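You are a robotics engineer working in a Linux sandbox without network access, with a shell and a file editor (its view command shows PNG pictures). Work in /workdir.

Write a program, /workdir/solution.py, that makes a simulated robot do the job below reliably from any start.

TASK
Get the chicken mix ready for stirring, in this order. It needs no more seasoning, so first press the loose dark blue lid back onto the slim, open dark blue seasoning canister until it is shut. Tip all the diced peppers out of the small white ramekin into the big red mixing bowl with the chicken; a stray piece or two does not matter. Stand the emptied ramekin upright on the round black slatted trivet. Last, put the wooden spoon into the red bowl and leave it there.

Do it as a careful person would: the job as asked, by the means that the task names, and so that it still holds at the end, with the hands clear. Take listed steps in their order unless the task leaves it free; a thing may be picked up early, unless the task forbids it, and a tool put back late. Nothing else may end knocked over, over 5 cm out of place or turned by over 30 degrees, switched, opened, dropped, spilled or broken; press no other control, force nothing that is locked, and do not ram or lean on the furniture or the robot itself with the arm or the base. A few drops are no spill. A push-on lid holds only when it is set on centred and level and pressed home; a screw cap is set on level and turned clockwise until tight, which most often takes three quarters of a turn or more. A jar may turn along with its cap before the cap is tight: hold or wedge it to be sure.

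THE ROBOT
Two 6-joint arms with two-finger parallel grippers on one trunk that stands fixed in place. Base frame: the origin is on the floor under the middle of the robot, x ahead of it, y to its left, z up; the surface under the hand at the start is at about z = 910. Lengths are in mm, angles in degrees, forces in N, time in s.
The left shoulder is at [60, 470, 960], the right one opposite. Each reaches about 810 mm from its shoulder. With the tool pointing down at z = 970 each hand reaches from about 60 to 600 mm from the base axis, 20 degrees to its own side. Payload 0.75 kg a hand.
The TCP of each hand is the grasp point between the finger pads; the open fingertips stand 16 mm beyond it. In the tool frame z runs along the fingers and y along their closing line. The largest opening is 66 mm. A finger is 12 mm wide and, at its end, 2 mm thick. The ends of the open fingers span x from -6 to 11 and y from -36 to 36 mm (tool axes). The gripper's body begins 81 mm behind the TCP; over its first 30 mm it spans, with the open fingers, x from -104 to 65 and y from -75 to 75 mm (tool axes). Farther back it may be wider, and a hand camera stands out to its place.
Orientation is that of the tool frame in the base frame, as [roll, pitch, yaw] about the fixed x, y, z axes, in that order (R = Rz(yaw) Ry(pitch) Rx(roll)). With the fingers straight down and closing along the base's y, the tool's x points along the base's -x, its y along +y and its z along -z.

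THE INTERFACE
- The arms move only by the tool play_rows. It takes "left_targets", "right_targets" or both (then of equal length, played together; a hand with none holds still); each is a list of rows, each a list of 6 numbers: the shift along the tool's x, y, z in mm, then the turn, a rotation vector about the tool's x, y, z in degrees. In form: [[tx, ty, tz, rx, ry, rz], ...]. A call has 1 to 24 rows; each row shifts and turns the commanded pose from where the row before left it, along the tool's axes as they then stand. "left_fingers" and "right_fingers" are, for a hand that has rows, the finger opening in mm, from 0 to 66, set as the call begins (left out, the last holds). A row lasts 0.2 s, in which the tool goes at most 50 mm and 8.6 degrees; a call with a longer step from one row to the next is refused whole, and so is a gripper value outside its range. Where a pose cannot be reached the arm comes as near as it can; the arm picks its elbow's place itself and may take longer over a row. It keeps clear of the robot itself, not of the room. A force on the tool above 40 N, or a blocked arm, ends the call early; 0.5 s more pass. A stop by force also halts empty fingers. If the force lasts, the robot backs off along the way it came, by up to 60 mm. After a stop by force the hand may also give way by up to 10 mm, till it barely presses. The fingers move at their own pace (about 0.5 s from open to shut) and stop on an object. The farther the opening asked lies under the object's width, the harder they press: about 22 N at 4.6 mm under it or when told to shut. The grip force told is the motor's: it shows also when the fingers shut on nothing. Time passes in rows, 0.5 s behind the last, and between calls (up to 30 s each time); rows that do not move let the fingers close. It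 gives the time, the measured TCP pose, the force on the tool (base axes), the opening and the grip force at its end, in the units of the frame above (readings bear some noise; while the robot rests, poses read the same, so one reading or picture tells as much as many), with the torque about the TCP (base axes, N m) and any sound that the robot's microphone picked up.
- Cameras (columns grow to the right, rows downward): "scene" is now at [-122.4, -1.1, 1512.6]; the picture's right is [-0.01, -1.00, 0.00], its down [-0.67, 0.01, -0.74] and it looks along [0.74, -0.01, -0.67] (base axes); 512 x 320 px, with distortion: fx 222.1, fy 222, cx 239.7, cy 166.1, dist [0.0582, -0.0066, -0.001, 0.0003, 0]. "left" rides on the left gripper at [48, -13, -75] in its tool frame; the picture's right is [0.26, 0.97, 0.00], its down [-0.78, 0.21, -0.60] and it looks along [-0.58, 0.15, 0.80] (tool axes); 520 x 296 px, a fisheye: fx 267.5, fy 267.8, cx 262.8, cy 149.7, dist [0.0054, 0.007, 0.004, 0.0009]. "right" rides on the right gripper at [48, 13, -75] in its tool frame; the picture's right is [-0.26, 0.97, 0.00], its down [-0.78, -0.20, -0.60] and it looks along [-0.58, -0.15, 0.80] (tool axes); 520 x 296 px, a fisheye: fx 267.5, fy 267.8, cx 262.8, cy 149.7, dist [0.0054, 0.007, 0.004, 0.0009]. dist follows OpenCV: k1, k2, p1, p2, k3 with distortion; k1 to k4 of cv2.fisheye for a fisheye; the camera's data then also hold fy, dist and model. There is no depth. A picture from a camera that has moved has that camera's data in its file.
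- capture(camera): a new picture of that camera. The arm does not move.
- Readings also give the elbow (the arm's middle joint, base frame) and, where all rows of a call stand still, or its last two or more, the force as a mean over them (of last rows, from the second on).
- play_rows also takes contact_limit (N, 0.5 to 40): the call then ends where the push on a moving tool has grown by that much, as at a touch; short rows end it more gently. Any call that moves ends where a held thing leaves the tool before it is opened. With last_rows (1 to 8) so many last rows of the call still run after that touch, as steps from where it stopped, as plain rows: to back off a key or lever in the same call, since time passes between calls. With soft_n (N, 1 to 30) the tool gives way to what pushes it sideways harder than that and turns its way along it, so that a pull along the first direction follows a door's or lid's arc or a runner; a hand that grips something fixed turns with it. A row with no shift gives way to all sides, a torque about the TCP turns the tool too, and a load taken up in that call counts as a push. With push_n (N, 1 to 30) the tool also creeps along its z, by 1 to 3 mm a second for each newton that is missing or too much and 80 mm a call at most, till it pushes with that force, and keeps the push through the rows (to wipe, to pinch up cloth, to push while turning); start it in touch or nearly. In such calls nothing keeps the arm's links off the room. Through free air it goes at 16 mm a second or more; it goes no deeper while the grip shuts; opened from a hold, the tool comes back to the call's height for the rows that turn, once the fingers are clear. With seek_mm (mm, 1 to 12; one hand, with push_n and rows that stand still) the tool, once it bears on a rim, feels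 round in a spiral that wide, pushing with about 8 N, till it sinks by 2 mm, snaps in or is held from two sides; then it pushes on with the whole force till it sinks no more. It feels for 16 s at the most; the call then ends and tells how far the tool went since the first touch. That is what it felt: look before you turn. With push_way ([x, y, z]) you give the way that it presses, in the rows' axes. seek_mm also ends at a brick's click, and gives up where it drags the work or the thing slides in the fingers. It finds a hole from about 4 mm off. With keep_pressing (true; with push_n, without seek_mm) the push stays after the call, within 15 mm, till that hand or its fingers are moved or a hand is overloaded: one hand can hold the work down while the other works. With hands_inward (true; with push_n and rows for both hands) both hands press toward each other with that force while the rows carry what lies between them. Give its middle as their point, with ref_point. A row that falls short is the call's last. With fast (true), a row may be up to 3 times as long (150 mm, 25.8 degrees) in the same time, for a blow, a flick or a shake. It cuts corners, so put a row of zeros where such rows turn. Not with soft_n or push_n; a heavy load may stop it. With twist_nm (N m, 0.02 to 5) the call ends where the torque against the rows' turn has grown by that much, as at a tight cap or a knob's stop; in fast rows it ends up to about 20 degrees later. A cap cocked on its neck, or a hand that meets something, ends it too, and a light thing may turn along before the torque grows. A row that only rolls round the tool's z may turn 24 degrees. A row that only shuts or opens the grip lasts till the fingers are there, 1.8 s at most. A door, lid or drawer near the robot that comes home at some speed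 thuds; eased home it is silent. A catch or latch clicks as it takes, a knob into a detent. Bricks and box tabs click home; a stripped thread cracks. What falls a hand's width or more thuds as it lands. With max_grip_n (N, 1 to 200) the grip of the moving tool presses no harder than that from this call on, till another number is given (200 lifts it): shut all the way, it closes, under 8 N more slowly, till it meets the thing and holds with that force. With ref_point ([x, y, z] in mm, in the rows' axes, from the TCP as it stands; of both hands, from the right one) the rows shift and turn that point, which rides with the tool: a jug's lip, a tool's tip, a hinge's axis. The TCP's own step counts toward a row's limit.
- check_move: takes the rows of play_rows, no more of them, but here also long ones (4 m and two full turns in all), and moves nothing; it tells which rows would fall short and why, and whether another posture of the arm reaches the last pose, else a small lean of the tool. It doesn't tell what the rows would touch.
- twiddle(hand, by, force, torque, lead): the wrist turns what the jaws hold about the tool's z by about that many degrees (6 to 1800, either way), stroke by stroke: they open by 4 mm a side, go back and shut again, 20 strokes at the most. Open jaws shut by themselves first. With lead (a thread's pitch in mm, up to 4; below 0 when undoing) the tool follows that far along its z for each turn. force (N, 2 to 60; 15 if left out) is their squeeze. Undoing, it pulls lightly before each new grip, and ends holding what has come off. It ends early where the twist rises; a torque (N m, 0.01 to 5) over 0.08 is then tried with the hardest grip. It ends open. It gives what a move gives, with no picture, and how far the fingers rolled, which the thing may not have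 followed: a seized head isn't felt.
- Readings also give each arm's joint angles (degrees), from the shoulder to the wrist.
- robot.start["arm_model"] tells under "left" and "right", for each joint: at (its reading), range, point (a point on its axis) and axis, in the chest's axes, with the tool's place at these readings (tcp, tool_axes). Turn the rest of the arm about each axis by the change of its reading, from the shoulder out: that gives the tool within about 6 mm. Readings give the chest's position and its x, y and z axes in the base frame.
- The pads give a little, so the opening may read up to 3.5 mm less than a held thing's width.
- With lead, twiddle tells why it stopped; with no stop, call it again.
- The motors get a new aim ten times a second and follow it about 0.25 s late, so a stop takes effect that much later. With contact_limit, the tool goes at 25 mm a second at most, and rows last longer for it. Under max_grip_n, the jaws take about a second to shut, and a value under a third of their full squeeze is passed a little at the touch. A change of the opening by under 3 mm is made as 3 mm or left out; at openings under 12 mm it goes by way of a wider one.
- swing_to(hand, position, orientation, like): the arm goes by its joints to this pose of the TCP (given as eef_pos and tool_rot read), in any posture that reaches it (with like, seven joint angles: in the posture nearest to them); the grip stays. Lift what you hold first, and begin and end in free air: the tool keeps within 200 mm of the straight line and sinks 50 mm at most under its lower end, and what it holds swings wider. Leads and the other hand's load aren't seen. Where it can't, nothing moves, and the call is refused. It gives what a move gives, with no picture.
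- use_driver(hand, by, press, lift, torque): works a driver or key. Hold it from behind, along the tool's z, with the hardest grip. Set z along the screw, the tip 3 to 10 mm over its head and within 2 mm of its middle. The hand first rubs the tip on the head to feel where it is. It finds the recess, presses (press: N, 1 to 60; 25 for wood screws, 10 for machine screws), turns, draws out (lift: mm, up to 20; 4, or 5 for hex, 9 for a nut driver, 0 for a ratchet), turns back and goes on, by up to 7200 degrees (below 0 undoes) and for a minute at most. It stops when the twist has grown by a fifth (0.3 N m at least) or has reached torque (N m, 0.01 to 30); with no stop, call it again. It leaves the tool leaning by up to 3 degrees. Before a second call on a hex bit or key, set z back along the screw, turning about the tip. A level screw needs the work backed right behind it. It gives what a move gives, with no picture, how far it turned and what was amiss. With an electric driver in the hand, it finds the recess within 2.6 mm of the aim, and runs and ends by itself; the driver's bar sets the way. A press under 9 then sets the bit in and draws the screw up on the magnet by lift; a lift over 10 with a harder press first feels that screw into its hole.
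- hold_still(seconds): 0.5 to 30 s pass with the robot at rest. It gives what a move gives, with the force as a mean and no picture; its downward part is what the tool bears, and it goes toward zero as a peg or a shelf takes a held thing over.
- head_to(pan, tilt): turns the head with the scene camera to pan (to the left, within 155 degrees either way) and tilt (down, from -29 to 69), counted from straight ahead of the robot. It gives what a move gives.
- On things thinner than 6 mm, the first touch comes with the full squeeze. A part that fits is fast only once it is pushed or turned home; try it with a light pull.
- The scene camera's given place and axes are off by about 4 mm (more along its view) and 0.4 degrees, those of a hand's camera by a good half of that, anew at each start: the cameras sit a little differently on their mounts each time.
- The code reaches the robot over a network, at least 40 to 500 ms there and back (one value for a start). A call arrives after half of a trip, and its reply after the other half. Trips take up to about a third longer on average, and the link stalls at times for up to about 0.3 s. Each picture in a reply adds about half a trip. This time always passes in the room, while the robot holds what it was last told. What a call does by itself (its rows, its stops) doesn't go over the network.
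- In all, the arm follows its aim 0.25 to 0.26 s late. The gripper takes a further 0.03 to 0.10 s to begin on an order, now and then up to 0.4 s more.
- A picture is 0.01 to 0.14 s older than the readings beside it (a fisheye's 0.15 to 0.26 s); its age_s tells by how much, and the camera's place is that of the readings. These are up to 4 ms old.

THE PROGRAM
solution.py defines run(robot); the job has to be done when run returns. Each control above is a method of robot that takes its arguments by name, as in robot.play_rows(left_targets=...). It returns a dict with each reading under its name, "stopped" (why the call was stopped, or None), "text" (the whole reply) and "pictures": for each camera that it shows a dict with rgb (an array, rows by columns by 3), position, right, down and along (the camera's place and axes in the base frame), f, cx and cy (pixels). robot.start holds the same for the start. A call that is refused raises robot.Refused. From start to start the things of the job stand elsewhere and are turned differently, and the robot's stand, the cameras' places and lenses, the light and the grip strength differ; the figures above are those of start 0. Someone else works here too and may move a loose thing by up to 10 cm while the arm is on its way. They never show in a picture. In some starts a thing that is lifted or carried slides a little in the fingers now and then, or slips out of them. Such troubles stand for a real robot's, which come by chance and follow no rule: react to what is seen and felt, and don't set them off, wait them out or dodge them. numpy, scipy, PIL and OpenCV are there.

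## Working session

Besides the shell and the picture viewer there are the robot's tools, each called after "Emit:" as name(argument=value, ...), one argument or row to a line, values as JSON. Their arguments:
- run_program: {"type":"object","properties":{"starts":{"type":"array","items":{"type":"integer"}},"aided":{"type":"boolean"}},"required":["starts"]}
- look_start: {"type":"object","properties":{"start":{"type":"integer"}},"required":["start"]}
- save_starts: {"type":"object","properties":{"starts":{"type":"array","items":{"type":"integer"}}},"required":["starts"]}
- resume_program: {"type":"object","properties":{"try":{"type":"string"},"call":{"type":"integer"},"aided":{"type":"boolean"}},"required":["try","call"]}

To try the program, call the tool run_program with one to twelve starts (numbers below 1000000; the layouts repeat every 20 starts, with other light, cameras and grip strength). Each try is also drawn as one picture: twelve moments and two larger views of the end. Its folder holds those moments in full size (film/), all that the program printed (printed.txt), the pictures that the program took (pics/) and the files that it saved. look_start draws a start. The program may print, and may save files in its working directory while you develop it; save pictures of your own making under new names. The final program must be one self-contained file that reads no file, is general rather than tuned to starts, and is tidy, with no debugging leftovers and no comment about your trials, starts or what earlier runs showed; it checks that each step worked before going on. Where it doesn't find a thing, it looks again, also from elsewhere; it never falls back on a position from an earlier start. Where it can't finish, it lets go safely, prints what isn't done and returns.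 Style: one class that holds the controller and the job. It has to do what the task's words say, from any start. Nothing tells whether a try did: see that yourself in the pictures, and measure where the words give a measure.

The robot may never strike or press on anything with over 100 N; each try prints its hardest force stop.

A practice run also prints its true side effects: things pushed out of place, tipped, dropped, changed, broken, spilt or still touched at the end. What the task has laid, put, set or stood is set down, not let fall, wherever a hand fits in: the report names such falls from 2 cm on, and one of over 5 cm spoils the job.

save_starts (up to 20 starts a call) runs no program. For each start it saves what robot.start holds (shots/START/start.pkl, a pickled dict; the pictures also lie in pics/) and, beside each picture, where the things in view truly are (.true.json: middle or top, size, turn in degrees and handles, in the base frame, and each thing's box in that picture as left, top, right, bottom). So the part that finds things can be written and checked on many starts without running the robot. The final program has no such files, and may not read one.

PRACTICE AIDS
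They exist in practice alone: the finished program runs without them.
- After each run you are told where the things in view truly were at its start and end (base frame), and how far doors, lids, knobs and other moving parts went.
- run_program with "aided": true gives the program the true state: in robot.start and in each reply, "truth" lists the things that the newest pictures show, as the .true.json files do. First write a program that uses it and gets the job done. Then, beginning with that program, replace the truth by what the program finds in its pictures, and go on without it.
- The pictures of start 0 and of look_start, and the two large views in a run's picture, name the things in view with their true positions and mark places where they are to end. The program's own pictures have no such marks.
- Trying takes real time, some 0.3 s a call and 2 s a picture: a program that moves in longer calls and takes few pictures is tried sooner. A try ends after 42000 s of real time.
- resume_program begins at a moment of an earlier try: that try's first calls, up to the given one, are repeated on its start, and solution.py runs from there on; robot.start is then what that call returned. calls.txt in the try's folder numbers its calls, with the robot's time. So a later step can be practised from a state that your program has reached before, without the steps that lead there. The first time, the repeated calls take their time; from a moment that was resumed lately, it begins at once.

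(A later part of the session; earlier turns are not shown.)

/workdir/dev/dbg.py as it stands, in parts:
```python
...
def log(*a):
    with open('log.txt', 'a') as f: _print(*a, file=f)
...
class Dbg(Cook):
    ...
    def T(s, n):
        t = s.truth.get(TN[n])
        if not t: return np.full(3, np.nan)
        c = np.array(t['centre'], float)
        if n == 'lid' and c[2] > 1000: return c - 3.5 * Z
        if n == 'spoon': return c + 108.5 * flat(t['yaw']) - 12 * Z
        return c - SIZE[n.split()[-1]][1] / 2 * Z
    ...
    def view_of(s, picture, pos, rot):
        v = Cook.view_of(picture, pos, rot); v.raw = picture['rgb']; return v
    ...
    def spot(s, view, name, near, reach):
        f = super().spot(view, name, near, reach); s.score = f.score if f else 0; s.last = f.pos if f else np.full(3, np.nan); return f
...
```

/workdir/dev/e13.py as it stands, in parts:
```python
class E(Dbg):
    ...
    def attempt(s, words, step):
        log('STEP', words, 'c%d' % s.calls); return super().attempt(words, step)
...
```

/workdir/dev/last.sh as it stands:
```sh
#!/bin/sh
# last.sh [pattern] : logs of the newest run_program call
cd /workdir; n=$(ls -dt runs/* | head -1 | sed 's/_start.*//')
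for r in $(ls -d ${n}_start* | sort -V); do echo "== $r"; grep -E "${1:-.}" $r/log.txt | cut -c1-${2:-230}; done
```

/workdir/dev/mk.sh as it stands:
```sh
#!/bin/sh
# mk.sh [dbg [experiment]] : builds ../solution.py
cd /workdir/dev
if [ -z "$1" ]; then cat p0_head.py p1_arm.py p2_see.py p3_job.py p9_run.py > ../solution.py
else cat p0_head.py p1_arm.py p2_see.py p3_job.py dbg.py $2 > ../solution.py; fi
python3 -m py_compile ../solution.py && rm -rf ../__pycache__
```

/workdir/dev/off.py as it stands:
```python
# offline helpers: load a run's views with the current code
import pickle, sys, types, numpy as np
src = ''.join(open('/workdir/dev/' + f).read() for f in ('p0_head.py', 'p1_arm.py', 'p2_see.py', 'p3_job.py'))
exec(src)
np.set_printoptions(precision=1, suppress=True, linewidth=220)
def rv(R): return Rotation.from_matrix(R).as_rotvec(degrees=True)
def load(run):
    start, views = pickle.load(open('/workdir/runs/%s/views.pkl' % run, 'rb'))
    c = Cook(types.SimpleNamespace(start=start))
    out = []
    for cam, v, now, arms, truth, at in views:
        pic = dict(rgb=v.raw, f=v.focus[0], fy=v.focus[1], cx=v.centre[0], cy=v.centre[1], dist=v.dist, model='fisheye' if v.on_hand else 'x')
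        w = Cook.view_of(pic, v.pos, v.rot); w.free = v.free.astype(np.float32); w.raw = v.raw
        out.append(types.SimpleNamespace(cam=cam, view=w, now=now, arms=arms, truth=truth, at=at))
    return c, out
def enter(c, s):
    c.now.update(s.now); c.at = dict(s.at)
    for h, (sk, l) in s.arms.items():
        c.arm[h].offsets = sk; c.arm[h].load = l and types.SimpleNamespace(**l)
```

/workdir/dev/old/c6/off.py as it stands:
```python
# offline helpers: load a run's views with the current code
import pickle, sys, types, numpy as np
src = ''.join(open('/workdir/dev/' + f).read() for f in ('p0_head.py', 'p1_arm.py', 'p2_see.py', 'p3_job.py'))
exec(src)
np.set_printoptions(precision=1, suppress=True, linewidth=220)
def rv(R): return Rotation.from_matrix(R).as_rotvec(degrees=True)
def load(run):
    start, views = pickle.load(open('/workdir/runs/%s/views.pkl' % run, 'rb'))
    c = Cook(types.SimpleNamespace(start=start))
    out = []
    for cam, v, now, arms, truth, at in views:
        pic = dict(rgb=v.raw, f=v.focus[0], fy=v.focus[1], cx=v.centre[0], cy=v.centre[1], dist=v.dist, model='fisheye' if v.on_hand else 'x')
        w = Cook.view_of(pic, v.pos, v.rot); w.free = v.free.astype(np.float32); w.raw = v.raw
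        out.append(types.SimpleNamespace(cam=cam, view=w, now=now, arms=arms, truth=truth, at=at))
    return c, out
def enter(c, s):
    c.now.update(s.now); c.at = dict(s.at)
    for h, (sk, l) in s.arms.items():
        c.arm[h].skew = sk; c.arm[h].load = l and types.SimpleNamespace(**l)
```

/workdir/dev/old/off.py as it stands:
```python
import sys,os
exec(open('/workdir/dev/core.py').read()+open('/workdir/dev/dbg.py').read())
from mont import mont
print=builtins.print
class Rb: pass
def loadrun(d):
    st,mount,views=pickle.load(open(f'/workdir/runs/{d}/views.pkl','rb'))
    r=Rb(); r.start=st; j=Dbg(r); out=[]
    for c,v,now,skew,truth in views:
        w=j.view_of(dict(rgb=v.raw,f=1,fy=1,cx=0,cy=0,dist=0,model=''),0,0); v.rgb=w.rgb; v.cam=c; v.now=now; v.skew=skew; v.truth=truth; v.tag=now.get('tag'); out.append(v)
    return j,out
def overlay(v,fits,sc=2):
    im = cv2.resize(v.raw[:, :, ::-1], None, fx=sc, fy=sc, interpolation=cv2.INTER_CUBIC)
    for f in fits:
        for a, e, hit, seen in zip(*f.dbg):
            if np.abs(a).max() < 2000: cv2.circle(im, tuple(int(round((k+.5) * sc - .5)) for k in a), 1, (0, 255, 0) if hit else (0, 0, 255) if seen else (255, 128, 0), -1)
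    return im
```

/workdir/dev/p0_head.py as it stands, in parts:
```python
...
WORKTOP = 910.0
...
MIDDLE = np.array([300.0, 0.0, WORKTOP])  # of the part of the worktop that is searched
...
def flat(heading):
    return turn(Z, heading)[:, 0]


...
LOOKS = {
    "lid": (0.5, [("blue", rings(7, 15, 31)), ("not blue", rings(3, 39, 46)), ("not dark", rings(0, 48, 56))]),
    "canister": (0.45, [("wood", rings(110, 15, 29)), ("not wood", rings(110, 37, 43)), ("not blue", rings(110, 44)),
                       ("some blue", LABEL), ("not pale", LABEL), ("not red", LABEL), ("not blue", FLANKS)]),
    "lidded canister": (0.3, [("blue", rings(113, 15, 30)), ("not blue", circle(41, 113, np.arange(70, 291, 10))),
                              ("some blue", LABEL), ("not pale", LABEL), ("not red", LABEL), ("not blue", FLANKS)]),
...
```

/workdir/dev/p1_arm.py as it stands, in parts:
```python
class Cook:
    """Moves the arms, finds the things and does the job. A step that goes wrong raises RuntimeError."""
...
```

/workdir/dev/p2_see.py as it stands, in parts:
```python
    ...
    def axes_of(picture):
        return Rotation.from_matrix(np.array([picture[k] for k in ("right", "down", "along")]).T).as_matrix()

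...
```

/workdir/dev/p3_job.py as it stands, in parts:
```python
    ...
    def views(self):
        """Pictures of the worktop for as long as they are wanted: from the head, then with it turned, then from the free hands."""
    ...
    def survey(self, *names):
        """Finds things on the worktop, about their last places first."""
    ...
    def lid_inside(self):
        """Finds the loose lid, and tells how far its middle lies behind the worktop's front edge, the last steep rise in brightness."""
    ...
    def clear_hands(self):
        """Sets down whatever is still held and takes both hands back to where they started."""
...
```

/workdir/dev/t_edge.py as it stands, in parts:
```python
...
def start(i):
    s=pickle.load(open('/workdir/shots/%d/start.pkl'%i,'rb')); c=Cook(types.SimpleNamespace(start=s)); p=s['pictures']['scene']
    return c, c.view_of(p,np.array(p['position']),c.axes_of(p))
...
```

Emit:
run_program(
  starts=[66,67,68,70,95],
  aided=true,
)

```text
start 66: the program ran to its end; ended at 353 s after 243 calls; force stops 0; side effects: none; picture: runs/066_start66/film.png
truly, at the start (base frame, mm): seasoning canister middle [400.0, -280.0, 965.0], turned -90.0 degrees; ramekin middle [360.0, 190.0, 939.0], turned -90.0 degrees; mixing bowl middle [400.0, -50.0, 966.0], turned -90.0 degrees; trivet middle [340.0, 360.0, 919.0], turned -90.0 degrees; wooden spoon middle [537.0, -345.0, 922.0], turned -89.0 degrees; canister lid middle [340.0, -380.0, 914.0], turned -90.0 degrees; spoon rest middle [537.0, -335.0, 917.0], turned -89.0 degrees; top worktop unit drawer middle [458.0, 370.0, 780.0], slid to 0.0 (shut 0.0, open 475.0)
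truly, at the end (base frame, mm): seasoning canister middle [401.0, -280.0, 965.0], turned -90.0 degrees; ramekin middle [341.0, 373.0, 957.0], turned -65.0 degrees; mixing bowl middle [400.0, -50.0, 966.0], turned -90.0 degrees; trivet middle [340.0, 360.0, 919.0], turned -90.0 degrees; wooden spoon middle [426.0, 18.0, 1007.0], turned -107.0 degrees; canister lid middle [401.0, -280.0, 1018.0], turned -85.0 degrees; spoon rest middle [538.0, -334.0, 917.0], turned -89.0 degrees; top worktop unit drawer middle [458.0, 370.0, 780.0], slid to 0.0 (shut 0.0, open 475.0)
truly, parts that move: top worktop unit drawer slides from 0 (shut) to 475 (open) mm: 0 at the start, 0 to 0 on the way, 0 at the end; right pan cupboard door turns from 0 (shut) to 108 (open) degrees: 0 at the start, 0 to 0 on the way, 0 at the end; left pan cupboard door turns from 0 (shut) to 108 (open) degrees: 0 at the start, 0 to 0 on the way, 0 at the end; second worktop unit drawer slides from 0 (shut) to 475 (open) mm: 0 at the start, 0 to 0 on the way, 0 at the end
could not put the spoon into the bowl: the spoon is not where it was
done

start 67: the program ran to its end; ended at 279 s after 214 calls; force stops 0; side effects: none; picture: runs/066_start67/film.png
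truly, at the start (base frame, mm): seasoning canister middle [400.0, -280.0, 965.0], turned -90.0 degrees; ramekin middle [360.0, 190.0, 939.0], turned -90.0 degrees; mixing bowl middle [400.0, -50.0, 966.0], turned -90.0 degrees; trivet middle [340.0, 360.0, 919.0], turned -90.0 degrees; wooden spoon middle [537.0, -345.0, 922.0], turned -89.0 degrees; canister lid middle [340.0, -380.0, 914.0], turned -90.0 degrees; spoon rest middle [537.0, -335.0, 917.0], turned -89.0 degrees; top worktop unit drawer middle [458.0, 370.0, 780.0], slid to 0.0 (shut 0.0, open 475.0)
truly, at the end (base frame, mm): seasoning canister middle [402.0, -280.0, 965.0], turned -90.0 degrees; ramekin middle [338.0, 362.0, 957.0], turned -81.0 degrees; mixing bowl middle [400.0, -50.0, 966.0], turned -90.0 degrees; trivet middle [340.0, 360.0, 919.0], turned -90.0 degrees; wooden spoon middle [391.0, 34.0, 1012.0], turned -90.0 degrees; canister lid middle [402.0, -280.0, 1018.0], turned -93.0 degrees; spoon rest middle [529.0, -335.0, 917.0], turned -90.0 degrees; top worktop unit drawer middle [458.0, 370.0, 780.0], slid to 0.0 (shut 0.0, open 475.0); chip bowl middle [580.0, -750.0, 953.0], turned -90.0 degrees
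truly, parts that move: top worktop unit drawer slides from 0 (shut) to 475 (open) mm: 0 at the start, 0 to 0 on the way, 0 at the end; right pan cupboard door turns from 0 (shut) to 108 (open) degrees: 0 at the start, 0 to 0 on the way, 0 at the end; left pan cupboard door turns from 0 (shut) to 108 (open) degrees: 0 at the start, 0 to 0 on the way, 0 at the end; second worktop unit drawer slides from 0 (shut) to 475 (open) mm: 0 at the start, 0 to 0 on the way, 0 at the end
could not shut the canister: the lid is not where it was
could not tip the peppers into the bowl: the ramekin is not where it was
could not put the spoon into the bowl: the spoon is not where it was
done

start 68: the program ran to its end; ended at 270 s after 213 calls; force stops 0; side effects: none; picture: runs/066_start68/film.png
truly, at the start (base frame, mm): seasoning canister middle [400.0, -280.0, 965.0], turned -90.0 degrees; ramekin middle [360.0, 190.0, 939.0], turned -90.0 degrees; mixing bowl middle [400.0, -50.0, 966.0], turned -90.0 degrees; trivet middle [340.0, 360.0, 919.0], turned -90.0 degrees; wooden spoon middle [537.0, -345.0, 922.0], turned -89.0 degrees; canister lid middle [340.0, -380.0, 914.0], turned -90.0 degrees; spoon rest middle [537.0, -335.0, 917.0], turned -89.0 degrees; top worktop unit drawer middle [458.0, 370.0, 780.0], slid to 0.0 (shut 0.0, open 475.0)
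truly, at the end (base frame, mm): seasoning canister middle [400.0, -280.0, 965.0], turned -90.0 degrees; ramekin middle [348.0, 361.0, 957.0], turned -98.0 degrees; mixing bowl middle [400.0, -50.0, 966.0], turned -90.0 degrees; trivet middle [340.0, 360.0, 919.0], turned -90.0 degrees; wooden spoon middle [395.0, 38.0, 1013.0], turned -88.0 degrees; canister lid middle [400.0, -280.0, 1018.0], turned -92.0 degrees; spoon rest middle [545.0, -334.0, 917.0], turned -88.0 degrees; top worktop unit drawer middle [458.0, 370.0, 780.0], slid to 0.0 (shut 0.0, open 475.0)
truly, parts that move: top worktop unit drawer slides from 0 (shut) to 475 (open) mm: 0 at the start, 0 to 0 on the way, 0 at the end; right pan cupboard door turns from 0 (shut) to 108 (open) degrees: 0 at the start, 0 to 0 on the way, 0 at the end; left pan cupboard door turns from 0 (shut) to 108 (open) degrees: 0 at the start, 0 to 0 on the way, 0 at the end; second worktop unit drawer slides from 0 (shut) to 475 (open) mm: 0 at the start, 0 to 0 on the way, 0 at the end
could not shut the canister: the lid is not where it was
could not tip the peppers into the bowl: the ramekin is not where it was
could not put the spoon into the bowl: the spoon is not where it was
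done

start 70: the program ran to its end; ended at 259 s after 203 calls; force stops 0; side effects: none; picture: runs/066_start70/film.png
truly, at the start (base frame, mm): seasoning canister middle [400.0, -280.0, 965.0], turned -90.0 degrees; ramekin middle [360.0, 190.0, 939.0], turned -90.0 degrees; mixing bowl middle [400.0, -50.0, 966.0], turned -90.0 degrees; trivet middle [340.0, 360.0, 919.0], turned -90.0 degrees; wooden spoon middle [537.0, -345.0, 922.0], turned -89.0 degrees; canister lid middle [340.0, -380.0, 914.0], turned -90.0 degrees; spoon rest middle [537.0, -335.0, 917.0], turned -89.0 degrees; top worktop unit drawer middle [458.0, 370.0, 780.0], slid to 0.0 (shut 0.0, open 475.0)
truly, at the end (base frame, mm): seasoning canister middle [401.0, -280.0, 965.0], turned -90.0 degrees; ramekin middle [340.0, 379.0, 957.0], turned -92.0 degrees; mixing bowl middle [400.0, -50.0, 966.0], turned -90.0 degrees; trivet middle [340.0, 360.0, 919.0], turned -90.0 degrees; wooden spoon middle [438.0, 12.0, 1008.0], turned -123.0 degrees; canister lid middle [401.0, -280.0, 1018.0], turned -78.0 degrees; spoon rest middle [546.0, -334.0, 917.0], turned -88.0 degrees; top worktop unit drawer middle [458.0, 370.0, 780.0], slid to 0.0 (shut 0.0, open 475.0); chip bowl middle [580.0, -750.0, 953.0], turned -90.0 degrees
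truly, parts that move: top worktop unit drawer slides from 0 (shut) to 475 (open) mm: 0 at the start, 0 to 0 on the way, 0 at the end; right pan cupboard door turns from 0 (shut) to 108 (open) degrees: 0 at the start, 0 to 0 on the way, 0 at the end; left pan cupboard door turns from 0 (shut) to 108 (open) degrees: 0 at the start, 0 to 0 on the way, 0 at the end; second worktop unit drawer slides from 0 (shut) to 475 (open) mm: 0 at the start, 0 to 0 on the way, 0 at the end
could not shut the canister: the lid is not where it was
done

start 95: the program ran to its end; ended at 398 s after 244 calls; force stops 0; side effects: none; picture: runs/066_start95/film.png
truly, at the start (base frame, mm): seasoning canister middle [500.0, -180.0, 965.0], turned -90.0 degrees; ramekin middle [460.0, 290.0, 939.0], turned -90.0 degrees; mixing bowl middle [500.0, 50.0, 966.0], turned -90.0 degrees; trivet middle [440.0, 460.0, 919.0], turned -90.0 degrees; wooden spoon middle [637.0, -245.0, 922.0], turned -89.0 degrees; canister lid middle [440.0, -280.0, 914.0], turned -90.0 degrees
truly, at the end (base frame, mm): seasoning canister middle [500.0, -180.0, 965.0], turned -90.0 degrees; ramekin middle [420.0, 454.0, 957.0], turned -79.0 degrees; mixing bowl middle [500.0, 50.0, 966.0], turned -90.0 degrees; trivet middle [440.0, 460.0, 919.0], turned -90.0 degrees; wooden spoon middle [500.0, 134.0, 1012.0], turned -89.0 degrees; canister lid middle [500.0, -180.0, 1018.0], turned -78.0 degrees
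truly, parts that move: right pan cupboard door turns from 0 (shut) to 108 (open) degrees: 0 at the start, 0 to 0 on the way, 0 at the end; top worktop unit drawer slides from 0 (shut) to 475 (open) mm: 0 at the start, 0 to 0 on the way, 0 at the end; second worktop unit drawer slides from 0 (shut) to 475 (open) mm: 0 at the start, 0 to 0 on the way, 0 at the end
could not shut the canister: the lid is not where it was
could not put the spoon into the bowl: stopped in row 4 (right hand): the held thing left the tool; the commanded pose is now the measured one
could not put the spoon into the bowl: the right hand has no way to get there
done
```

```bash
cd /workdir; dev/last.sh 'FOOL|STOP|Error|LID down' 150 | sed 's/match.*lid-can/lid-can/' | cut -c1-130; sed -n '/STEP put the spoon/,$p' runs/066_start95/log.txt | cut -c1-215
```

```text
== runs/066_start66
FOOL rake [26.1 -3.9  0. ]
FOOL set [-23.2  21.3   0. ]
FOOL down [-34.7 -17.3   0. ]
LID down v19 c69 shift [11.2 -0.1] err [ 3.6 11.1 -3.5] lid-can -12,0,57 t10 high 0 can 400,-280
LID down v21 c81 shift [ 5.2 -0.2] err [ 2.5 10.6 -4.6] lid-can -5,0,57 t7 high 0 can 401,-280
LID down v23 c95 shift None err [ 2.1 11.  -3.3] lid-can 0,-3,57 t5 high 90 can 401,-280
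LID down v27 c116 shift None err [ 1.6 10.7 -3.2] lid-can 0,0,55 t0 high 180 can 401,-280
FOOL ramekin [ 33.5 -28.9   0. ]
FOOL pour [ 52.4 -24.3   0. ]
FOOL stand [-6.2 91.8  0. ]
FOOL spoon [ 37.5 -35.9   0. ]
FOOL lay [-23.7  90.5   0. ]
== runs/066_start67
FOOL rake [40.2  2.5  0. ]
FOOL set [-80.4  12.    0. ]
FOOL down [ 20.9 -62.8   0. ]
LID down v20 c71 shift [12.  -2.7] err [-0.7  0.9 -1.5] lid-can -12,3,57 t10 high 346 can 400,-280
LID down v22 c85 shift None err [-0.  -0.5 -1.8] lid-can 0,0,55 t0 high 180 can 402,-280
FOOL ramekin [-31.4 -27.5   0. ]
FOOL pour [ 53.6 -28.5   0. ]
FOOL stand [-2.7 48.2  0. ]
FOOL spoon [43.2 85.6  0. ]
FOOL lay [ 75.  -28.8   0. ]
== runs/066_start68
FOOL rake [-21.4 -47.    0. ]
FOOL set [ 78.1 -55.2   0. ]
FOOL down [ 31.2 -30.4   0. ]
LID down v20 c70 shift [16.9 -3.6] err [ 1.5 -4.3 -4.3] lid-can -17,3,56 t12 high 350 can 400,-280
LID down v22 c85 shift None err [ 3.2 -6.5 -5.4] lid-can 0,0,55 t0 high 180 can 400,-280
FOOL ramekin [-54.3 -21.4   0. ]
FOOL pour [ 23.1 -24.7   0. ]
FOOL stand [ 22.8 -16.9   0. ]
FOOL spoon [-50.5  65.    0. ]
FOOL lay [ 77.5 -17.1   0. ]
== runs/066_start70
FOOL rake [ 91.5 -29.2   0. ]
FOOL set [-60.6  34.7   0. ]
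FOOL down [ 26.5 -50.8   0. ]
LID down v22 c71 shift [13.2  0.5] err [-4.2  5.5 -6.5] lid-can -14,0,57 t10 high 0 can 401,-280
LID down v24 c86 shift None err [-4.5  3.9 -5.5] lid-can 1,0,55 t0 high 180 can 401,-280
FOOL ramekin [-11.1 -30.    0. ]
FOOL pour [75.4 21.7  0. ]
FOOL stand [  3.1 -34.3   0. ]
FOOL spoon [-41.6  -6.    0. ]
FOOL lay [70.1  1.4  0. ]
== runs/066_start95
FOOL rake [-31.8 -47.7   0. ]
FOOL set [-55.7  47.6   0. ]
FOOL down [ 21.7 -40.7   0. ]
LID down v20 c71 shift [12.8  0.2] err [ 2.6 -8.5 -3. ] lid-can -14,-1,57 t10 high 4 can 500,-180
LID down v22 c86 shift None err [ 0.8 -9.2 -2.1] lid-can 0,0,55 t0 high 180 can 500,-180
FOOL ramekin [30.5 11.2  0. ]
FOOL pour [46.2 29.5  0. ]
FOOL stand [-22.4  16.8   0. ]
FOOL spoon [ 1.4 29.2  0. ]
   STOP 174 play_rows stopped in row 4 (right hand): the held thing left the tool; the commanded pose is now the
FOOL lay [44.6 23.9  0. ]
STEP put the spoon into the bowl c155
survey c156 bowl [495.7  47.7] [-4.3 -2.3]
survey c158 spoon [ 649.9 -367.3] [ 11.  -13.8]
FOOL spoon [ 1.4 29.2  0. ]
 grip choice [ 88 180 -30  24] [ 13.  38.  55.  28.  60. -91.] 2.3s
 travel      c160 t=269 pos [ 614.1 -259.5 1028.2] lead [ 6.   5.6 22.1] F [-19.8  -4.8  -4.9] w 27.9 g 0.1 q [ 13  29  62  27  62 -90]
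 sight v45 spoon [ 651.3 -338.1  910. ] err [12.4 15.4  0. ] off [ 1.   0.1  0.2 -5.3  0.8 -1.1] score 0.00 match 0.11/2
 sight v46 spoon [ 640.  -338.8  907.1] err [ 1.1 14.7 -2.9] off [ 1.   0.1  0.2 -5.3  0.8 -1.1] score 0.00 match 0.76/2
 sight v47 spoon [ 636.  -339.3  911.1] err [-2.9 14.1  1.1] off [ 1.   0.1  0.2 -5.3  0.8 -1.1] score 0.00 match 0.82/2
   move miss [2.2 0.7 6.3]
 lower 6 calls, end [2.1 0.6 3.2] 9/-1.2/-0 5/0.3/3 2/0.6/8 -1/3.4/10 -4/6.3/14 3/0.6/1
 grip 0      c173 t=285 pos [ 632.5 -253.3  935.9] lead [ 9.1  1.3 28.9] F [-9.7 -0.7  0.4] w 10.1 g 33.3 q [  13   36   69   34   50 -102]
   STOP 174 play_rows stopped in row 4 (right hand): the held thing left the tool; the commanded pose is now the
PRINT could not put the spoon into the bowl: stopped in row 4 (right hand): the held thing left the tool; the commanded pose is now the measured one
 grip 28     c175 t=290 pos [ 631.  -254.6  956.5] lead [ 6.2  1.9 11.8] F [-3.3 -0.3 -1.3] w 28.1 g 0.1 q [ 13  35  66  31  54 -98]
   move miss [-0.1  0.1 12.6]
   move miss [-1.9 -1.  11.2]
 travel      c179 t=297 pos [ 300.2 -470.8 1159. ] lead [-1.8 13.   7.2] F [10.8  0.8  9.2] w 66.0 g 0.0 q [  0 -19  91   0 109   0]
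survey c180 bowl [496.   47.7] [-4.  -2.3]
survey c182 spoon [ 655.  -367.2] [ 13.2 -14.8]
 grip choice [ 88 180 -30  24] [  9.  37.  56.  30.  63. -97.] 3.0s
 travel      c184 t=306 pos [ 615.7 -286.  1027.9] lead [ 7.2  4.9 22.8] F [-19.8  -2.9  -4.5] w 28.1 g 0.0 q [ 10  29  63  30  64 -96]
 sight v51 spoon [ 641.6 -368.   906.6] err [ -0.1 -15.6  -3.4] off [ 1.   0.1  0.2 -5.3  0.8 -1.1] score 0.17 match 0.72/8
 sight v52 spoon [ 640.9 -368.3  909.3] err [ -0.9 -15.8  -0.7] off [ 1.   0.1  0.2 -5.3  0.8 -1.1] score 0.00 match 0.93/1
   move miss [1.1 0.5 5.1]
 lower 5 calls, end [1.7 0.4 4.5] 9/-2.1/6 5/-0.0/5 2/2.6/8 -1/5.1/11 4/0.4/4
 grip 0      c193 t=318 pos [ 635.4 -282.7  934.7] lead [ 9.2  1.6 29.9] F [-0.1 -0.4  0.6] w 9.7 g 32.8 q [   9   36   69   35   53 -106]
 load v53 spoon [ 81.4   4.5 -30.7] tilt [0.9 1.1] at [ 638.7 -369.2  940.6] w 9.7 g 33.0 match 0.23/10 | true spoon [641.0, -243.0, 942.0] tilt 3 yaw -88.0 
 load v54 spoon [ 81.4   4.5 -30.7] tilt [0.  0.9] at [ 583.  -378.9 1087.8] w 9.7 g 32.9 match 0.37/10 | true spoon [584.0, -253.0, 1088.0] tilt 2 yaw -87.0 
 moved bowl False [-0.  -0.2  0. ] score 0.79
FOOL lay [44.6 23.9  0. ]
PRINT could not put the spoon into the bowl: the right hand has no way to get there
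 grip 28     c203 t=334 pos [ 636.6 -282.8  934.9] lead [ 7.2  1.5 15.6] F [8.5 0.  7.8] w 27.5 g 0.0 q [   9   36   69   36   53 -106]
 travel      c207 t=342 pos [ 300.2 -470.8 1159. ] lead [-1.8 12.3  7.1] F [11.8  0.3  7.7] w 65.7 g 0.1 q [  0 -19  91   0 109   0]
survey c208 bowl [496.   47.8] [-4.  -2.2]
survey c210 spoon [ 655.7 -359.9] [ 8.  -8.6]
 grip choice [ 88 180 -30  24] [ 10.  38.  55.  29.  62. -94.] 2.5s
 travel      c212 t=351 pos [ 615.7 -280.8 1029. ] lead [ 8.1  5.8 21.5] F [-19.9  -3.7  -4.7] w 27.7 g 0.0 q [ 10  28  63  29  63 -94]
 sight v59 spoon [ 646.2 -360.8  908.4] err [-1.5 -9.4 -1.6] off [ 1.   0.1  0.2 -5.3  0.8 -1.1] score 0.17 match 0.71/8
   move miss [-1.4 -2.6 -2.8]
 sight v60 spoon [ 645.2 -361.   909.9] err [-2.4 -9.6 -0.1] off [ 1.   0.1  0.2 -5.3  0.8 -1.1] score 0.00 match 0.93/1
   move miss [0.8 0.6 5.4]
 lower 5 calls, end [-0.1  0.6  4.3] 9/-1.3/5 5/-0.9/6 1/2.5/10 -2/5.4/10 4/0.8/-1
 grip 0      c222 t=363 pos [ 637.7 -275.1  935.6] lead [ 9.   1.8 29.3] F [-13.8  -1.2   1.1] w 9.8 g 32.8 q [  10   37   67   34   54 -104]
 load v61 spoon [ 82.3   3.2 -29.8] tilt [0.4 0.9] at [ 644.5 -362.5  939.6] w 9.8 g 33.3 match 0.35/10 | true spoon [645.0, -243.0, 941.0] tilt 2 yaw -88.0 
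 load v62 spoon [ 82.3   3.2 -29.8] tilt [0.5 1.3] at [ 582.3 -375.3 1083. ] w 9.8 g 33.3 match 0.32/10 | true spoon [582.0, -256.0, 1083.0] tilt 2 yaw -87.0 
 moved bowl False [ 0.1 -0.5  0. ] score 0.78
 choose  [ 10.  20.  63.  28.  72. -92.]
 moved bowl False [-2.5 -0.9  0. ] score 0.61
 load v65 spoon [ 82.3   3.2 -29.8] tilt [  0.1 -19.2] at [ 436.3  -39.2 1081.5] w 9.3 g 33.1 match 0.26/10 | true spoon [438.0, 72.0, 1117.0] tilt 21 yaw -89.0 
   move miss [ 1.8 -0.3  4. ]
   move miss [ 0.  -0.3  7. ]
 lower 7 calls, end [ 1.9 -1.5 10. ] 18/-2.6/-7 14/-3.0/5 8/2.4/4 5/-0.9/3 2/1.9/4 -1/4.0/-2 3/7.0/-7
 grip 28     c238 t=389 pos [ 493.9  105.7 1029.2] lead [ 3.8 -2.3 25.5] F [ 9.2 10.8  6.3] w 28.5 g 0.1 q [ 50  47  40  20  39 -52]
 travel      c242 t=397 pos [ 300.5 -470.5 1158.4] lead [-2.1 12.7  7.8] F [9.2 0.3 4.7] w 66.0 g 0.0 q [  0 -19  91   0 109   0]
survey c243 bowl [495.7  47.4] [-4.3 -2.6]
PRINT done
END t=397 calls 244 lid [500.0, -180.0, 1018.0] tilt 0 yaw -78.0 canister [500.0, -180.0, 965.0] tilt 0 yaw -90.0 ramekin [420.0, 454.0, 957.0] tilt 0 yaw -79.0 bowl [500.0, 50.0, 966.0] tilt 0 yaw -90.0 trivet [440
```

```bash
cd /workdir/dev; cat > e14.py <<'EOF'
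class E(Dbg):
    """all the search views; then the lid dragged by its top only"""
    def choose(s, hand, options, *a):
        options = list(options)
        if s.raking_now: options = [o for o in options if o[1][0] == 0]; s.raking_now = False
        return super().choose(hand, options, *a)
    raking_now = False
    def pull_lid(s, *a): s.raking_now = True; super().pull_lid(*a)
    def run(s):
        s.survey('canister', 'bowl', 'ramekin', 'trivet')
        for v in s.views():
            out = []
            for n in ('lid', 'canister', 'ramekin', 'bowl', 'trivet', 'spoon'):
                f = s.spot(v, n, MIDDLE, 700)
                if f and f.score > LOOKS[n][0]: out.append('%s %.2f %s' % (n, f.score, (f.pos - s.T(n)).round()))
            log('VIEW', len(s.pics) - 1, *out)
        log(s.attempt('shut', s.shut_canister)); s.clear_hands()
EXP = E
EOF
./mk.sh dbg e14.py
```

```text
(no output)
```

Emit:
run_program(
  starts=[71,95],
  aided=true,
)

```text
start 71: the program ran to its end; ended at 184 s after 136 calls; force stops 0; side effects: none; picture: runs/067_start71/film.png
truly, at the start (base frame, mm): seasoning canister middle [400.0, -280.0, 965.0], turned -90.0 degrees; ramekin middle [360.0, 190.0, 939.0], turned -90.0 degrees; mixing bowl middle [400.0, -50.0, 966.0], turned -90.0 degrees; trivet middle [340.0, 360.0, 919.0], turned -90.0 degrees; wooden spoon middle [537.0, -345.0, 922.0], turned -89.0 degrees; canister lid middle [340.0, -380.0, 914.0], turned -90.0 degrees; spoon rest middle [537.0, -335.0, 917.0], turned -89.0 degrees; top worktop unit drawer middle [458.0, 370.0, 780.0], slid to 0.0 (shut 0.0, open 475.0)
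truly, at the end (base frame, mm): seasoning canister middle [401.0, -279.0, 965.0], turned -91.0 degrees; ramekin middle [360.0, 190.0, 939.0], turned -90.0 degrees; mixing bowl middle [400.0, -50.0, 966.0], turned -90.0 degrees; trivet middle [340.0, 360.0, 919.0], turned -90.0 degrees; wooden spoon middle [537.0, -345.0, 922.0], turned -89.0 degrees; canister lid middle [401.0, -279.0, 1018.0], turned -80.0 degrees; spoon rest middle [537.0, -335.0, 917.0], turned -89.0 degrees; top worktop unit drawer middle [458.0, 370.0, 780.0], slid to 0.0 (shut 0.0, open 475.0)
truly, parts that move: top worktop unit drawer slides from 0 (shut) to 475 (open) mm: 0 at the start, 0 to 0 on the way, 0 at the end; right pan cupboard door turns from 0 (shut) to 108 (open) degrees: 0 at the start, 0 to 0 on the way, 0 at the end; left pan cupboard door turns from 0 (shut) to 108 (open) degrees: 0 at the start, 0 to 0 on the way, 0 at the end

start 95: the program ran to its end; ended at 260 s after 152 calls; force stops 0; side effects: none; picture: runs/067_start95/film.png
truly, at the start (base frame, mm): seasoning canister middle [500.0, -180.0, 965.0], turned -90.0 degrees; ramekin middle [460.0, 290.0, 939.0], turned -90.0 degrees; mixing bowl middle [500.0, 50.0, 966.0], turned -90.0 degrees; trivet middle [440.0, 460.0, 919.0], turned -90.0 degrees; wooden spoon middle [637.0, -245.0, 922.0], turned -89.0 degrees; canister lid middle [440.0, -280.0, 914.0], turned -90.0 degrees
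truly, at the end (base frame, mm): seasoning canister middle [496.0, -182.0, 965.0], turned -90.0 degrees; ramekin middle [460.0, 290.0, 939.0], turned -90.0 degrees; mixing bowl middle [500.0, 50.0, 966.0], turned -90.0 degrees; trivet middle [440.0, 460.0, 919.0], turned -90.0 degrees; wooden spoon middle [637.0, -245.0, 922.0], turned -89.0 degrees; canister lid middle [496.0, -182.0, 1018.0], turned -160.0 degrees
truly, parts that move: top worktop unit drawer slides from 0 (shut) to 475 (open) mm: 0 at the start, 0 to 0 on the way, 0 at the end
```

```bash
cd /workdir; dev/last.sh 'VIEW|inside|choose \(|STOP|PRINT|LID down|Error' 260 | sed 's/\.\([] ]\)/\1/g; s/  */ /g'
```

```text
== runs/067_start71
VIEW 1 lid 0.91 [13 4 -0] canister 0.65 [18 2 0] ramekin 0.78 [16 5 0] bowl 0.78 [10 4 0] trivet 0.85 [15 11 0] spoon 0.36 [22 3 0]
VIEW 2 lid 0.88 [14 3 -0] canister 0.63 [20 0 0] ramekin 0.73 [15 5 0] bowl 0.77 [11 4 0] trivet 0.85 [15 10 0] spoon 0.36 [24 1 0]
VIEW 3 lid 0.85 [16 -2 -0] canister 0.63 [22 -3 0] ramekin 0.84 [16 3 0] bowl 0.73 [11 1 0] spoon 0.33 [29 -5 0]
VIEW 4 lid 0.99 [10 8 -0] canister 0.60 [16 6 0] ramekin 0.74 [14 8 0] bowl 0.86 [8 7 0] trivet 0.94 [12 11 0]
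VIEW 5 lid 0.69 [224 509 39] ramekin 0.94 [ 7 10 -14] bowl 0.67 [-26 19 2] trivet 0.71 [-180 -87 -41]
VIEW 6 canister 0.68 [186 425 5] ramekin 0.91 [ 9 14 11] trivet 0.71 [-17 -30 -26]
VIEW 7 ramekin 0.97 [ 3 -2 12] bowl 0.87 [-31 5 12] trivet 0.95 [17 1 7]
VIEW 8 lid 0.60 [328 489 7] ramekin 0.42 [ -61 -257 -21] bowl 0.96 [16 -0 0] spoon 0.46 [ 43 188 -34]
VIEW 9 canister 0.60 [ -4 3 -11] ramekin 0.42 [ 173 -100 -45] bowl 0.55 [12 2 -1] spoon 0.43 [ 6 -13 -2]
VIEW 10 lid 1.00 [18 -5 -1] ramekin 0.43 [ 37 59 -12] bowl 0.63 [36 36 -6]
 inside 122.6 true 120.0 [ 356.6 -378.8 910 ] score 0.88 match 1.00
 choose (0, array([-84.6, 148.8, 0 ]), np.float64(-30.38553459955571), 36) [ 49 -20 132 -39 66 95]
 inside 42.6 true 41.0 [ 275.6 -232.2 910 ] score 0.81 match 1.00
 choose (0, array([-25.6, 0 , 0 ]), np.float64(0.0), 12) [ 57 -12 118 -11 68 60]
 inside 21.8 true 20.0 [ 254.8 -232.7 910 ] score 0.71 match 1.00
LID down v26 c102 shift [ 8.6 -1.1] err [ 6.8 -4.7 0.6] match 0.72 score 1.00 lid-can -9,1,57 t9 high 354 can 402,-280
LID down v28 c116 shift None err [ 6.5 -4.8 -3.4] match 0.98 score 0.87 lid-can 0,0,55 t0 high 180 can 401,-279
== runs/067_start95
VIEW 1 lid 0.91 [-2 -6 -0] canister 0.62 [ 6 -6 0] ramekin 0.39 [3 2 0] bowl 0.78 [-4 -2 0] trivet 0.75 [-4 2 0] spoon 0.33 [ 11 -13 0]
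VIEW 2 lid 0.84 [ 3 -4 -0] canister 0.58 [10 -1 0] ramekin 0.47 [-2 3 0] bowl 0.77 [-1 2 0] trivet 0.76 [-1 7 0] spoon 0.30 [ 8 -10 0]
VIEW 3 lid 0.83 [ 0 3 -0] canister 0.57 [9 4 0] ramekin 0.82 [ 3 12 0] bowl 0.78 [-3 6 0] spoon 0.30 [6 1 0]
VIEW 4 lid 0.94 [ 3 -10 -0] canister 0.60 [ 10 -11 0] ramekin 0.35 [1 3 0] bowl 0.75 [ 1 -4 0] trivet 0.92 [0 0 0] spoon 0.31 [ -0 129 0]
VIEW 5 lid 0.82 [ -8 14 -49] ramekin 0.98 [ 2 25 -11] bowl 0.52 [ 74 -62 0] trivet 0.94 [ 5 -5 44] spoon 0.40 [-103 55 -19]
VIEW 6 canister 0.66 [137 409 12] ramekin 1.00 [-3 20 1] bowl 0.60 [-29 32 0] spoon 0.41 [-16 23 -48]
VIEW 7 lid 0.86 [ 3 28 -48] bowl 0.84 [ 8 28 -28] trivet 0.86 [ 2 37 -18] spoon 0.37 [-103 137 28]
VIEW 8 lid 1.00 [-15 17 -26] canister 0.84 [-7 6 -9] ramekin 0.40 [ -48 -331 37] bowl 0.92 [-14 -8 12] trivet 0.70 [-219 -582 -2] spoon 0.30 [-109 209 1]
VIEW 9 lid 0.96 [-13 20 -21] bowl 0.66 [ 8 35 -27] spoon 0.96 [-11 11 -34]
VIEW 10 lid 1.00 [-22 9 -28] ramekin 0.34 [ 178 -149 -10] bowl 0.76 [-13 -54 3] trivet 0.70 [-252 -612 34]
 inside 125.2 true 120.0 [ 441.2 -283.8 910 ] score 0.85 match 1.00
 choose (0, array([-87.2, 53.7, 0 ]), np.float64(-31.624227623757058), 36) [ 49 4 106 -39 68 95]
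 inside 43.0 true 39.0 [ 359 -235.7 910 ] score 0.86 match 1.00
 choose (0, array([-26 , 5.6, 0 ]), np.float64(-12.262239395207686), 0) [38 5 98 0 77 51]
 inside 21.3 true 18.0 [ 337.3 -228.9 910 ] score 0.87 match 1.00
LID down v26 c98 shift [14.6 0.9] err [ 2.4 -8.6 -3.2] match 0.71 score 0.87 lid-can -15,-1,57 t11 high 4 can 500,-180
LID down v28 c111 shift None err [ 1 -8.8 -3.2] match 0.84 score 0.96 lid-can 2,1,57 t4 high 207 can 502,-180
LID down v32 c133 shift None err [ 1.5 -8.6 -2.6] match 0.90 score 1.00 lid-can 0,0,55 t0 high 180 can 496,-181
```

```bash
cd /workdir; ls shots | wc -l; ls shots | sort -n | tr '\n' ' '; cat dev/t_false.py
```

```text
60
0 1 2 3 4 5 6 7 8 9 10 11 12 13 14 15 16 17 18 19 20 21 22 23 24 25 26 27 28 29 30 31 32 33 34 35 36 37 38 39 40 41 42 43 44 45 46 47 48 49 50 51 52 53 54 55 56 57 58 59 exec(open('off.py').read())
import glob, os, json
TN = {'lid': 'canister lid', 'canister': 'seasoning canister', 'ramekin': 'ramekin', 'bowl': 'mixing bowl', 'trivet': 'trivet', 'spoon': 'wooden spoon'}
keep={k:v[0] for k,v in LOOKS.items()}
for k in LOOKS: LOOKS[k]=(0.0,LOOKS[k][1])
R={k:[] for k in TN}
c,_=load('056_start14')
for n in range(0,60,1):
    st=pickle.load(open('/workdir/shots/%d/start.pkl'%n,'rb')); p=st['pictures']['scene']
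    T=json.load(open(glob.glob('/workdir/shots/%d/**/*scene*.true.json'%n,recursive=True)[0])); T=T if isinstance(T,list) else next(v for v in T.values() if isinstance(v,list))
    T={t['name']:t for t in T}
    v=c.view_of(p,np.array(p['position']),c.axes_of(p))
    for k,t in TN.items():
        if t not in T: continue
        at=np.array(T[t]['centre'],float)*(1,1,0)+WORKTOP*Z
        if k=='spoon': at=at+108.5*flat(T[t]['yaw'])
        f=c.spot(v,k,at,28); best=0
        for x,y in product((200,400,600,800),(-600,-400,-200,0,200,400,600)):
            if n%3: break
            g=c.spot(v,k,np.array([x,y,WORKTOP]),100)
            if g and np.linalg.norm(g.pos-at)>(45 if k!='spoon' else 270) and g.score>best: best=g.score; where=g.pos[:2]
        R[k].append((f.score,best,*(where if best else (0,0))))
for k,r in R.items():
    r=np.array(r); w=r[np.argsort(-r[:,1])[:3]]
    print(k,'thr',keep[k],'true min %.2f p10 %.2f med %.2f'%(r[:,0].min(),*np.percentile(r[:,0],[10,50])),'| false',*['%.2f@%d,%d'%tuple(x[1:]) for x in w])
```

Emit:
save_starts(
  starts=[200,201,202,203,204,205,206,207,208,209,210,211,212,213,214,215,216,217,218,219],
)

```text
shots/200: start.pkl, pics/000_scene.true.json, pics/000_right.true.json, pics/000_left.true.json
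shots/201: start.pkl, pics/000_scene.true.json, pics/000_right.true.json, pics/000_left.true.json
shots/202: start.pkl, pics/000_scene.true.json, pics/000_right.true.json, pics/000_left.true.json
shots/203: start.pkl, pics/000_scene.true.json, pics/000_right.true.json, pics/000_left.true.json
shots/204: start.pkl, pics/000_scene.true.json, pics/000_right.true.json, pics/000_left.true.json
shots/205: start.pkl, pics/000_scene.true.json, pics/000_right.true.json, pics/000_left.true.json
shots/206: start.pkl, pics/000_scene.true.json, pics/000_right.true.json, pics/000_left.true.json
shots/207: start.pkl, pics/000_scene.true.json, pics/000_right.true.json, pics/000_left.true.json
shots/208: start.pkl, pics/000_scene.true.json, pics/000_right.true.json, pics/000_left.true.json
shots/209: start.pkl, pics/000_scene.true.json, pics/000_right.true.json, pics/000_left.true.json
shots/210: start.pkl, pics/000_scene.true.json, pics/000_right.true.json, pics/000_left.true.json
shots/211: start.pkl, pics/000_scene.true.json, pics/000_right.true.json, pics/000_left.true.json
shots/212: start.pkl, pics/000_scene.true.json, pics/000_right.true.json, pics/000_left.true.json
shots/213: start.pkl, pics/000_scene.true.json, pics/000_right.true.json, pics/000_left.true.json
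shots/214: start.pkl, pics/000_scene.true.json, pics/000_right.true.json, pics/000_left.true.json
shots/215: start.pkl, pics/000_scene.true.json, pics/000_right.true.json, pics/000_left.true.json
shots/216: start.pkl, pics/000_scene.true.json, pics/000_right.true.json, pics/000_left.true.json
shots/217: start.pkl, pics/000_scene.true.json, pics/000_right.true.json, pics/000_left.true.json
shots/218: start.pkl, pics/000_scene.true.json, pics/000_right.true.json, pics/000_left.true.json
shots/219: start.pkl, pics/000_scene.true.json, pics/000_right.true.json, pics/000_left.true.json
```

Emit:
save_starts(
  starts=[220,221,222,223,224,225,226,227,228,229,230,231,232,233,234,235,236,237,238,239],
)

```text
shots/220: start.pkl, pics/000_scene.true.json, pics/000_right.true.json, pics/000_left.true.json
shots/221: start.pkl, pics/000_scene.true.json, pics/000_right.true.json, pics/000_left.true.json
shots/222: start.pkl, pics/000_scene.true.json, pics/000_right.true.json, pics/000_left.true.json
shots/223: start.pkl, pics/000_scene.true.json, pics/000_right.true.json, pics/000_left.true.json
shots/224: start.pkl, pics/000_scene.true.json, pics/000_right.true.json, pics/000_left.true.json
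shots/225: start.pkl, pics/000_scene.true.json, pics/000_right.true.json, pics/000_left.true.json
shots/226: start.pkl, pics/000_scene.true.json, pics/000_right.true.json, pics/000_left.true.json
shots/227: start.pkl, pics/000_scene.true.json, pics/000_right.true.json, pics/000_left.true.json
shots/228: start.pkl, pics/000_scene.true.json, pics/000_right.true.json, pics/000_left.true.json
shots/229: start.pkl, pics/000_scene.true.json, pics/000_right.true.json, pics/000_left.true.json
shots/230: start.pkl, pics/000_scene.true.json, pics/000_right.true.json, pics/000_left.true.json
shots/231: start.pkl, pics/000_scene.true.json, pics/000_right.true.json, pics/000_left.true.json
shots/232: start.pkl, pics/000_scene.true.json, pics/000_right.true.json, pics/000_left.true.json
shots/233: start.pkl, pics/000_scene.true.json, pics/000_right.true.json, pics/000_left.true.json
shots/234: start.pkl, pics/000_scene.true.json, pics/000_right.true.json, pics/000_left.true.json
shots/235: start.pkl, pics/000_scene.true.json, pics/000_right.true.json, pics/000_left.true.json
shots/236: start.pkl, pics/000_scene.true.json, pics/000_right.true.json, pics/000_left.true.json
shots/237: start.pkl, pics/000_scene.true.json, pics/000_right.true.json, pics/000_left.true.json
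shots/238: start.pkl, pics/000_scene.true.json, pics/000_right.true.json, pics/000_left.true.json
shots/239: start.pkl, pics/000_scene.true.json, pics/000_right.true.json, pics/000_left.true.json
```

Emit:
save_starts(
  starts=[240,241,242,243,244,245,246,247,248,249,250,251,252,253,254,255,256,257,258,259],
)

```text
shots/240: start.pkl, pics/000_scene.true.json, pics/000_right.true.json, pics/000_left.true.json
shots/241: start.pkl, pics/000_scene.true.json, pics/000_right.true.json, pics/000_left.true.json
shots/242: start.pkl, pics/000_scene.true.json, pics/000_right.true.json, pics/000_left.true.json
shots/243: start.pkl, pics/000_scene.true.json, pics/000_right.true.json, pics/000_left.true.json
shots/244: start.pkl, pics/000_scene.true.json, pics/000_right.true.json, pics/000_left.true.json
shots/245: start.pkl, pics/000_scene.true.json, pics/000_right.true.json, pics/000_left.true.json
shots/246: start.pkl, pics/000_scene.true.json, pics/000_right.true.json, pics/000_left.true.json
shots/247: start.pkl, pics/000_scene.true.json, pics/000_right.true.json, pics/000_left.true.json
shots/248: start.pkl, pics/000_scene.true.json, pics/000_right.true.json, pics/000_left.true.json
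shots/249: start.pkl, pics/000_scene.true.json, pics/000_right.true.json, pics/000_left.true.json
shots/250: start.pkl, pics/000_scene.true.json, pics/000_right.true.json, pics/000_left.true.json
shots/251: start.pkl, pics/000_scene.true.json, pics/000_right.true.json, pics/000_left.true.json
shots/252: start.pkl, pics/000_scene.true.json, pics/000_right.true.json, pics/000_left.true.json
shots/253: start.pkl, pics/000_scene.true.json, pics/000_right.true.json, pics/000_left.true.json
shots/254: start.pkl, pics/000_scene.true.json, pics/000_right.true.json, pics/000_left.true.json
shots/255: start.pkl, pics/000_scene.true.json, pics/000_right.true.json, pics/000_left.true.json
shots/256: start.pkl, pics/000_scene.true.json, pics/000_right.true.json, pics/000_left.true.json
shots/257: start.pkl, pics/000_scene.true.json, pics/000_right.true.json, pics/000_left.true.json
shots/258: start.pkl, pics/000_scene.true.json, pics/000_right.true.json, pics/000_left.true.json
shots/259: start.pkl, pics/000_scene.true.json, pics/000_right.true.json, pics/000_left.true.json
```

```bash
cd /workdir/dev; cat > t_all.py <<'EOF'
exec(open('off.py').read())
import glob, os, json
TN = {'lid': 'canister lid', 'canister': 'seasoning canister', 'ramekin': 'ramekin', 'bowl': 'mixing bowl', 'trivet': 'trivet', 'spoon': 'wooden spoon'}
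keep={k:v[0] for k,v in LOOKS.items()}
for k in LOOKS: LOOKS[k]=(0.0,LOOKS[k][1])
R={k:[] for k in TN}; E=[]; CAM=[]
for n in sorted(int(d) for d in os.listdir('/workdir/shots')):
    st=pickle.load(open('/workdir/shots/%d/start.pkl'%n,'rb')); p=st['pictures']['scene']
    c=Cook(types.SimpleNamespace(start=st))
    CAM+=[(n,*(c.arm[h].camera[0]-(48,13*(1 if h=='right' else -1),-75))) for h in c.arm]
    T=json.load(open(glob.glob('/workdir/shots/%d/**/*scene*.true.json'%n,recursive=True)[0])); T=T if isinstance(T,list) else next(v for v in T.values() if isinstance(v,list))
    T={t['name']:t for t in T}
    v=c.view_of(p,np.array(p['position']),c.axes_of(p))
    for k,t in TN.items():
        at=np.array(T[t]['centre'],float)*(1,1,0)+WORKTOP*Z
        if k=='spoon': at=at+108.5*flat(T[t]['yaw'])
        f=c.spot(v,k,MIDDLE,700); c.at[k]=f.pos
        R[k].append((n,f.score,np.linalg.norm(f.pos-at)))
    c.views=lambda: iter([v])
    try: E.append((n,c.lid_inside()-120))
    except RuntimeError as e: print(n,e)
for k,r in R.items():
    r=np.array(r); print(k,'thr',keep[k],'lowest',*['%d:%.2f'%tuple(x[:2]) for x in r[np.argsort(r[:,1])[:7]]],'med %.2f'%np.median(r[:,1]),'| worst',*['%d:%.0f'%(x[0],x[2]) for x in r[np.argsort(-r[:,2])[:5]]])
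E=np.array(E); print('edge',*['%d:%.0f'%tuple(x) for x in E[np.argsort(E[:,1])[[0,1,2,len(E)//2,-3,-2,-1]]]])
CAM=np.array(CAM); print('cam',CAM[:,1:].mean(0),CAM[:,1:].std(0),np.abs(CAM[:,1:]-CAM[:,1:].mean(0)).max(0))
EOF
time python3 t_all.py
```

```text
lid thr 0.5 lowest 221:0.80 256:0.80 222:0.81 46:0.83 230:0.83 216:0.83 205:0.84 med 0.92 | worst 234:25 221:17 248:16 227:16 240:15
canister thr 0.45 lowest 46:0.53 230:0.54 252:0.55 235:0.56 24:0.57 44:0.57 39:0.58 med 0.62 | worst 234:28 227:23 15:22 221:21 242:21
ramekin thr 0.33 lowest 217:0.25 15:0.35 221:0.36 36:0.38 212:0.39 252:0.40 222:0.42 med 0.69 | worst 15:23 4:20 2:18 240:18 216:17
bowl thr 0.35 lowest 227:0.69 15:0.70 233:0.70 234:0.70 235:0.71 2:0.71 257:0.71 med 0.83 | worst 30:16 4:14 6:14 57:14 15:14
trivet thr 0.65 lowest 253:0.76 235:0.77 202:0.78 257:0.79 29:0.79 9:0.79 13:0.79 med 0.90 | worst 15:22 4:20 2:19 227:19 46:19
spoon thr 0.28 lowest 235:0.27 15:0.29 221:0.29 56:0.30 234:0.30 237:0.31 35:0.31 med 0.37 | worst 234:44 46:29 227:29 242:27 235:25
edge 57:-0 11:-0 25:-0 254:2 15:4 242:5 234:6
cam [-0.5  0.1  0.4] [1.9 1.4 2.4] [5.7 4.1 6.4]
real	4m19.132s
user	3m58.471s
sys	0m19.122s
```

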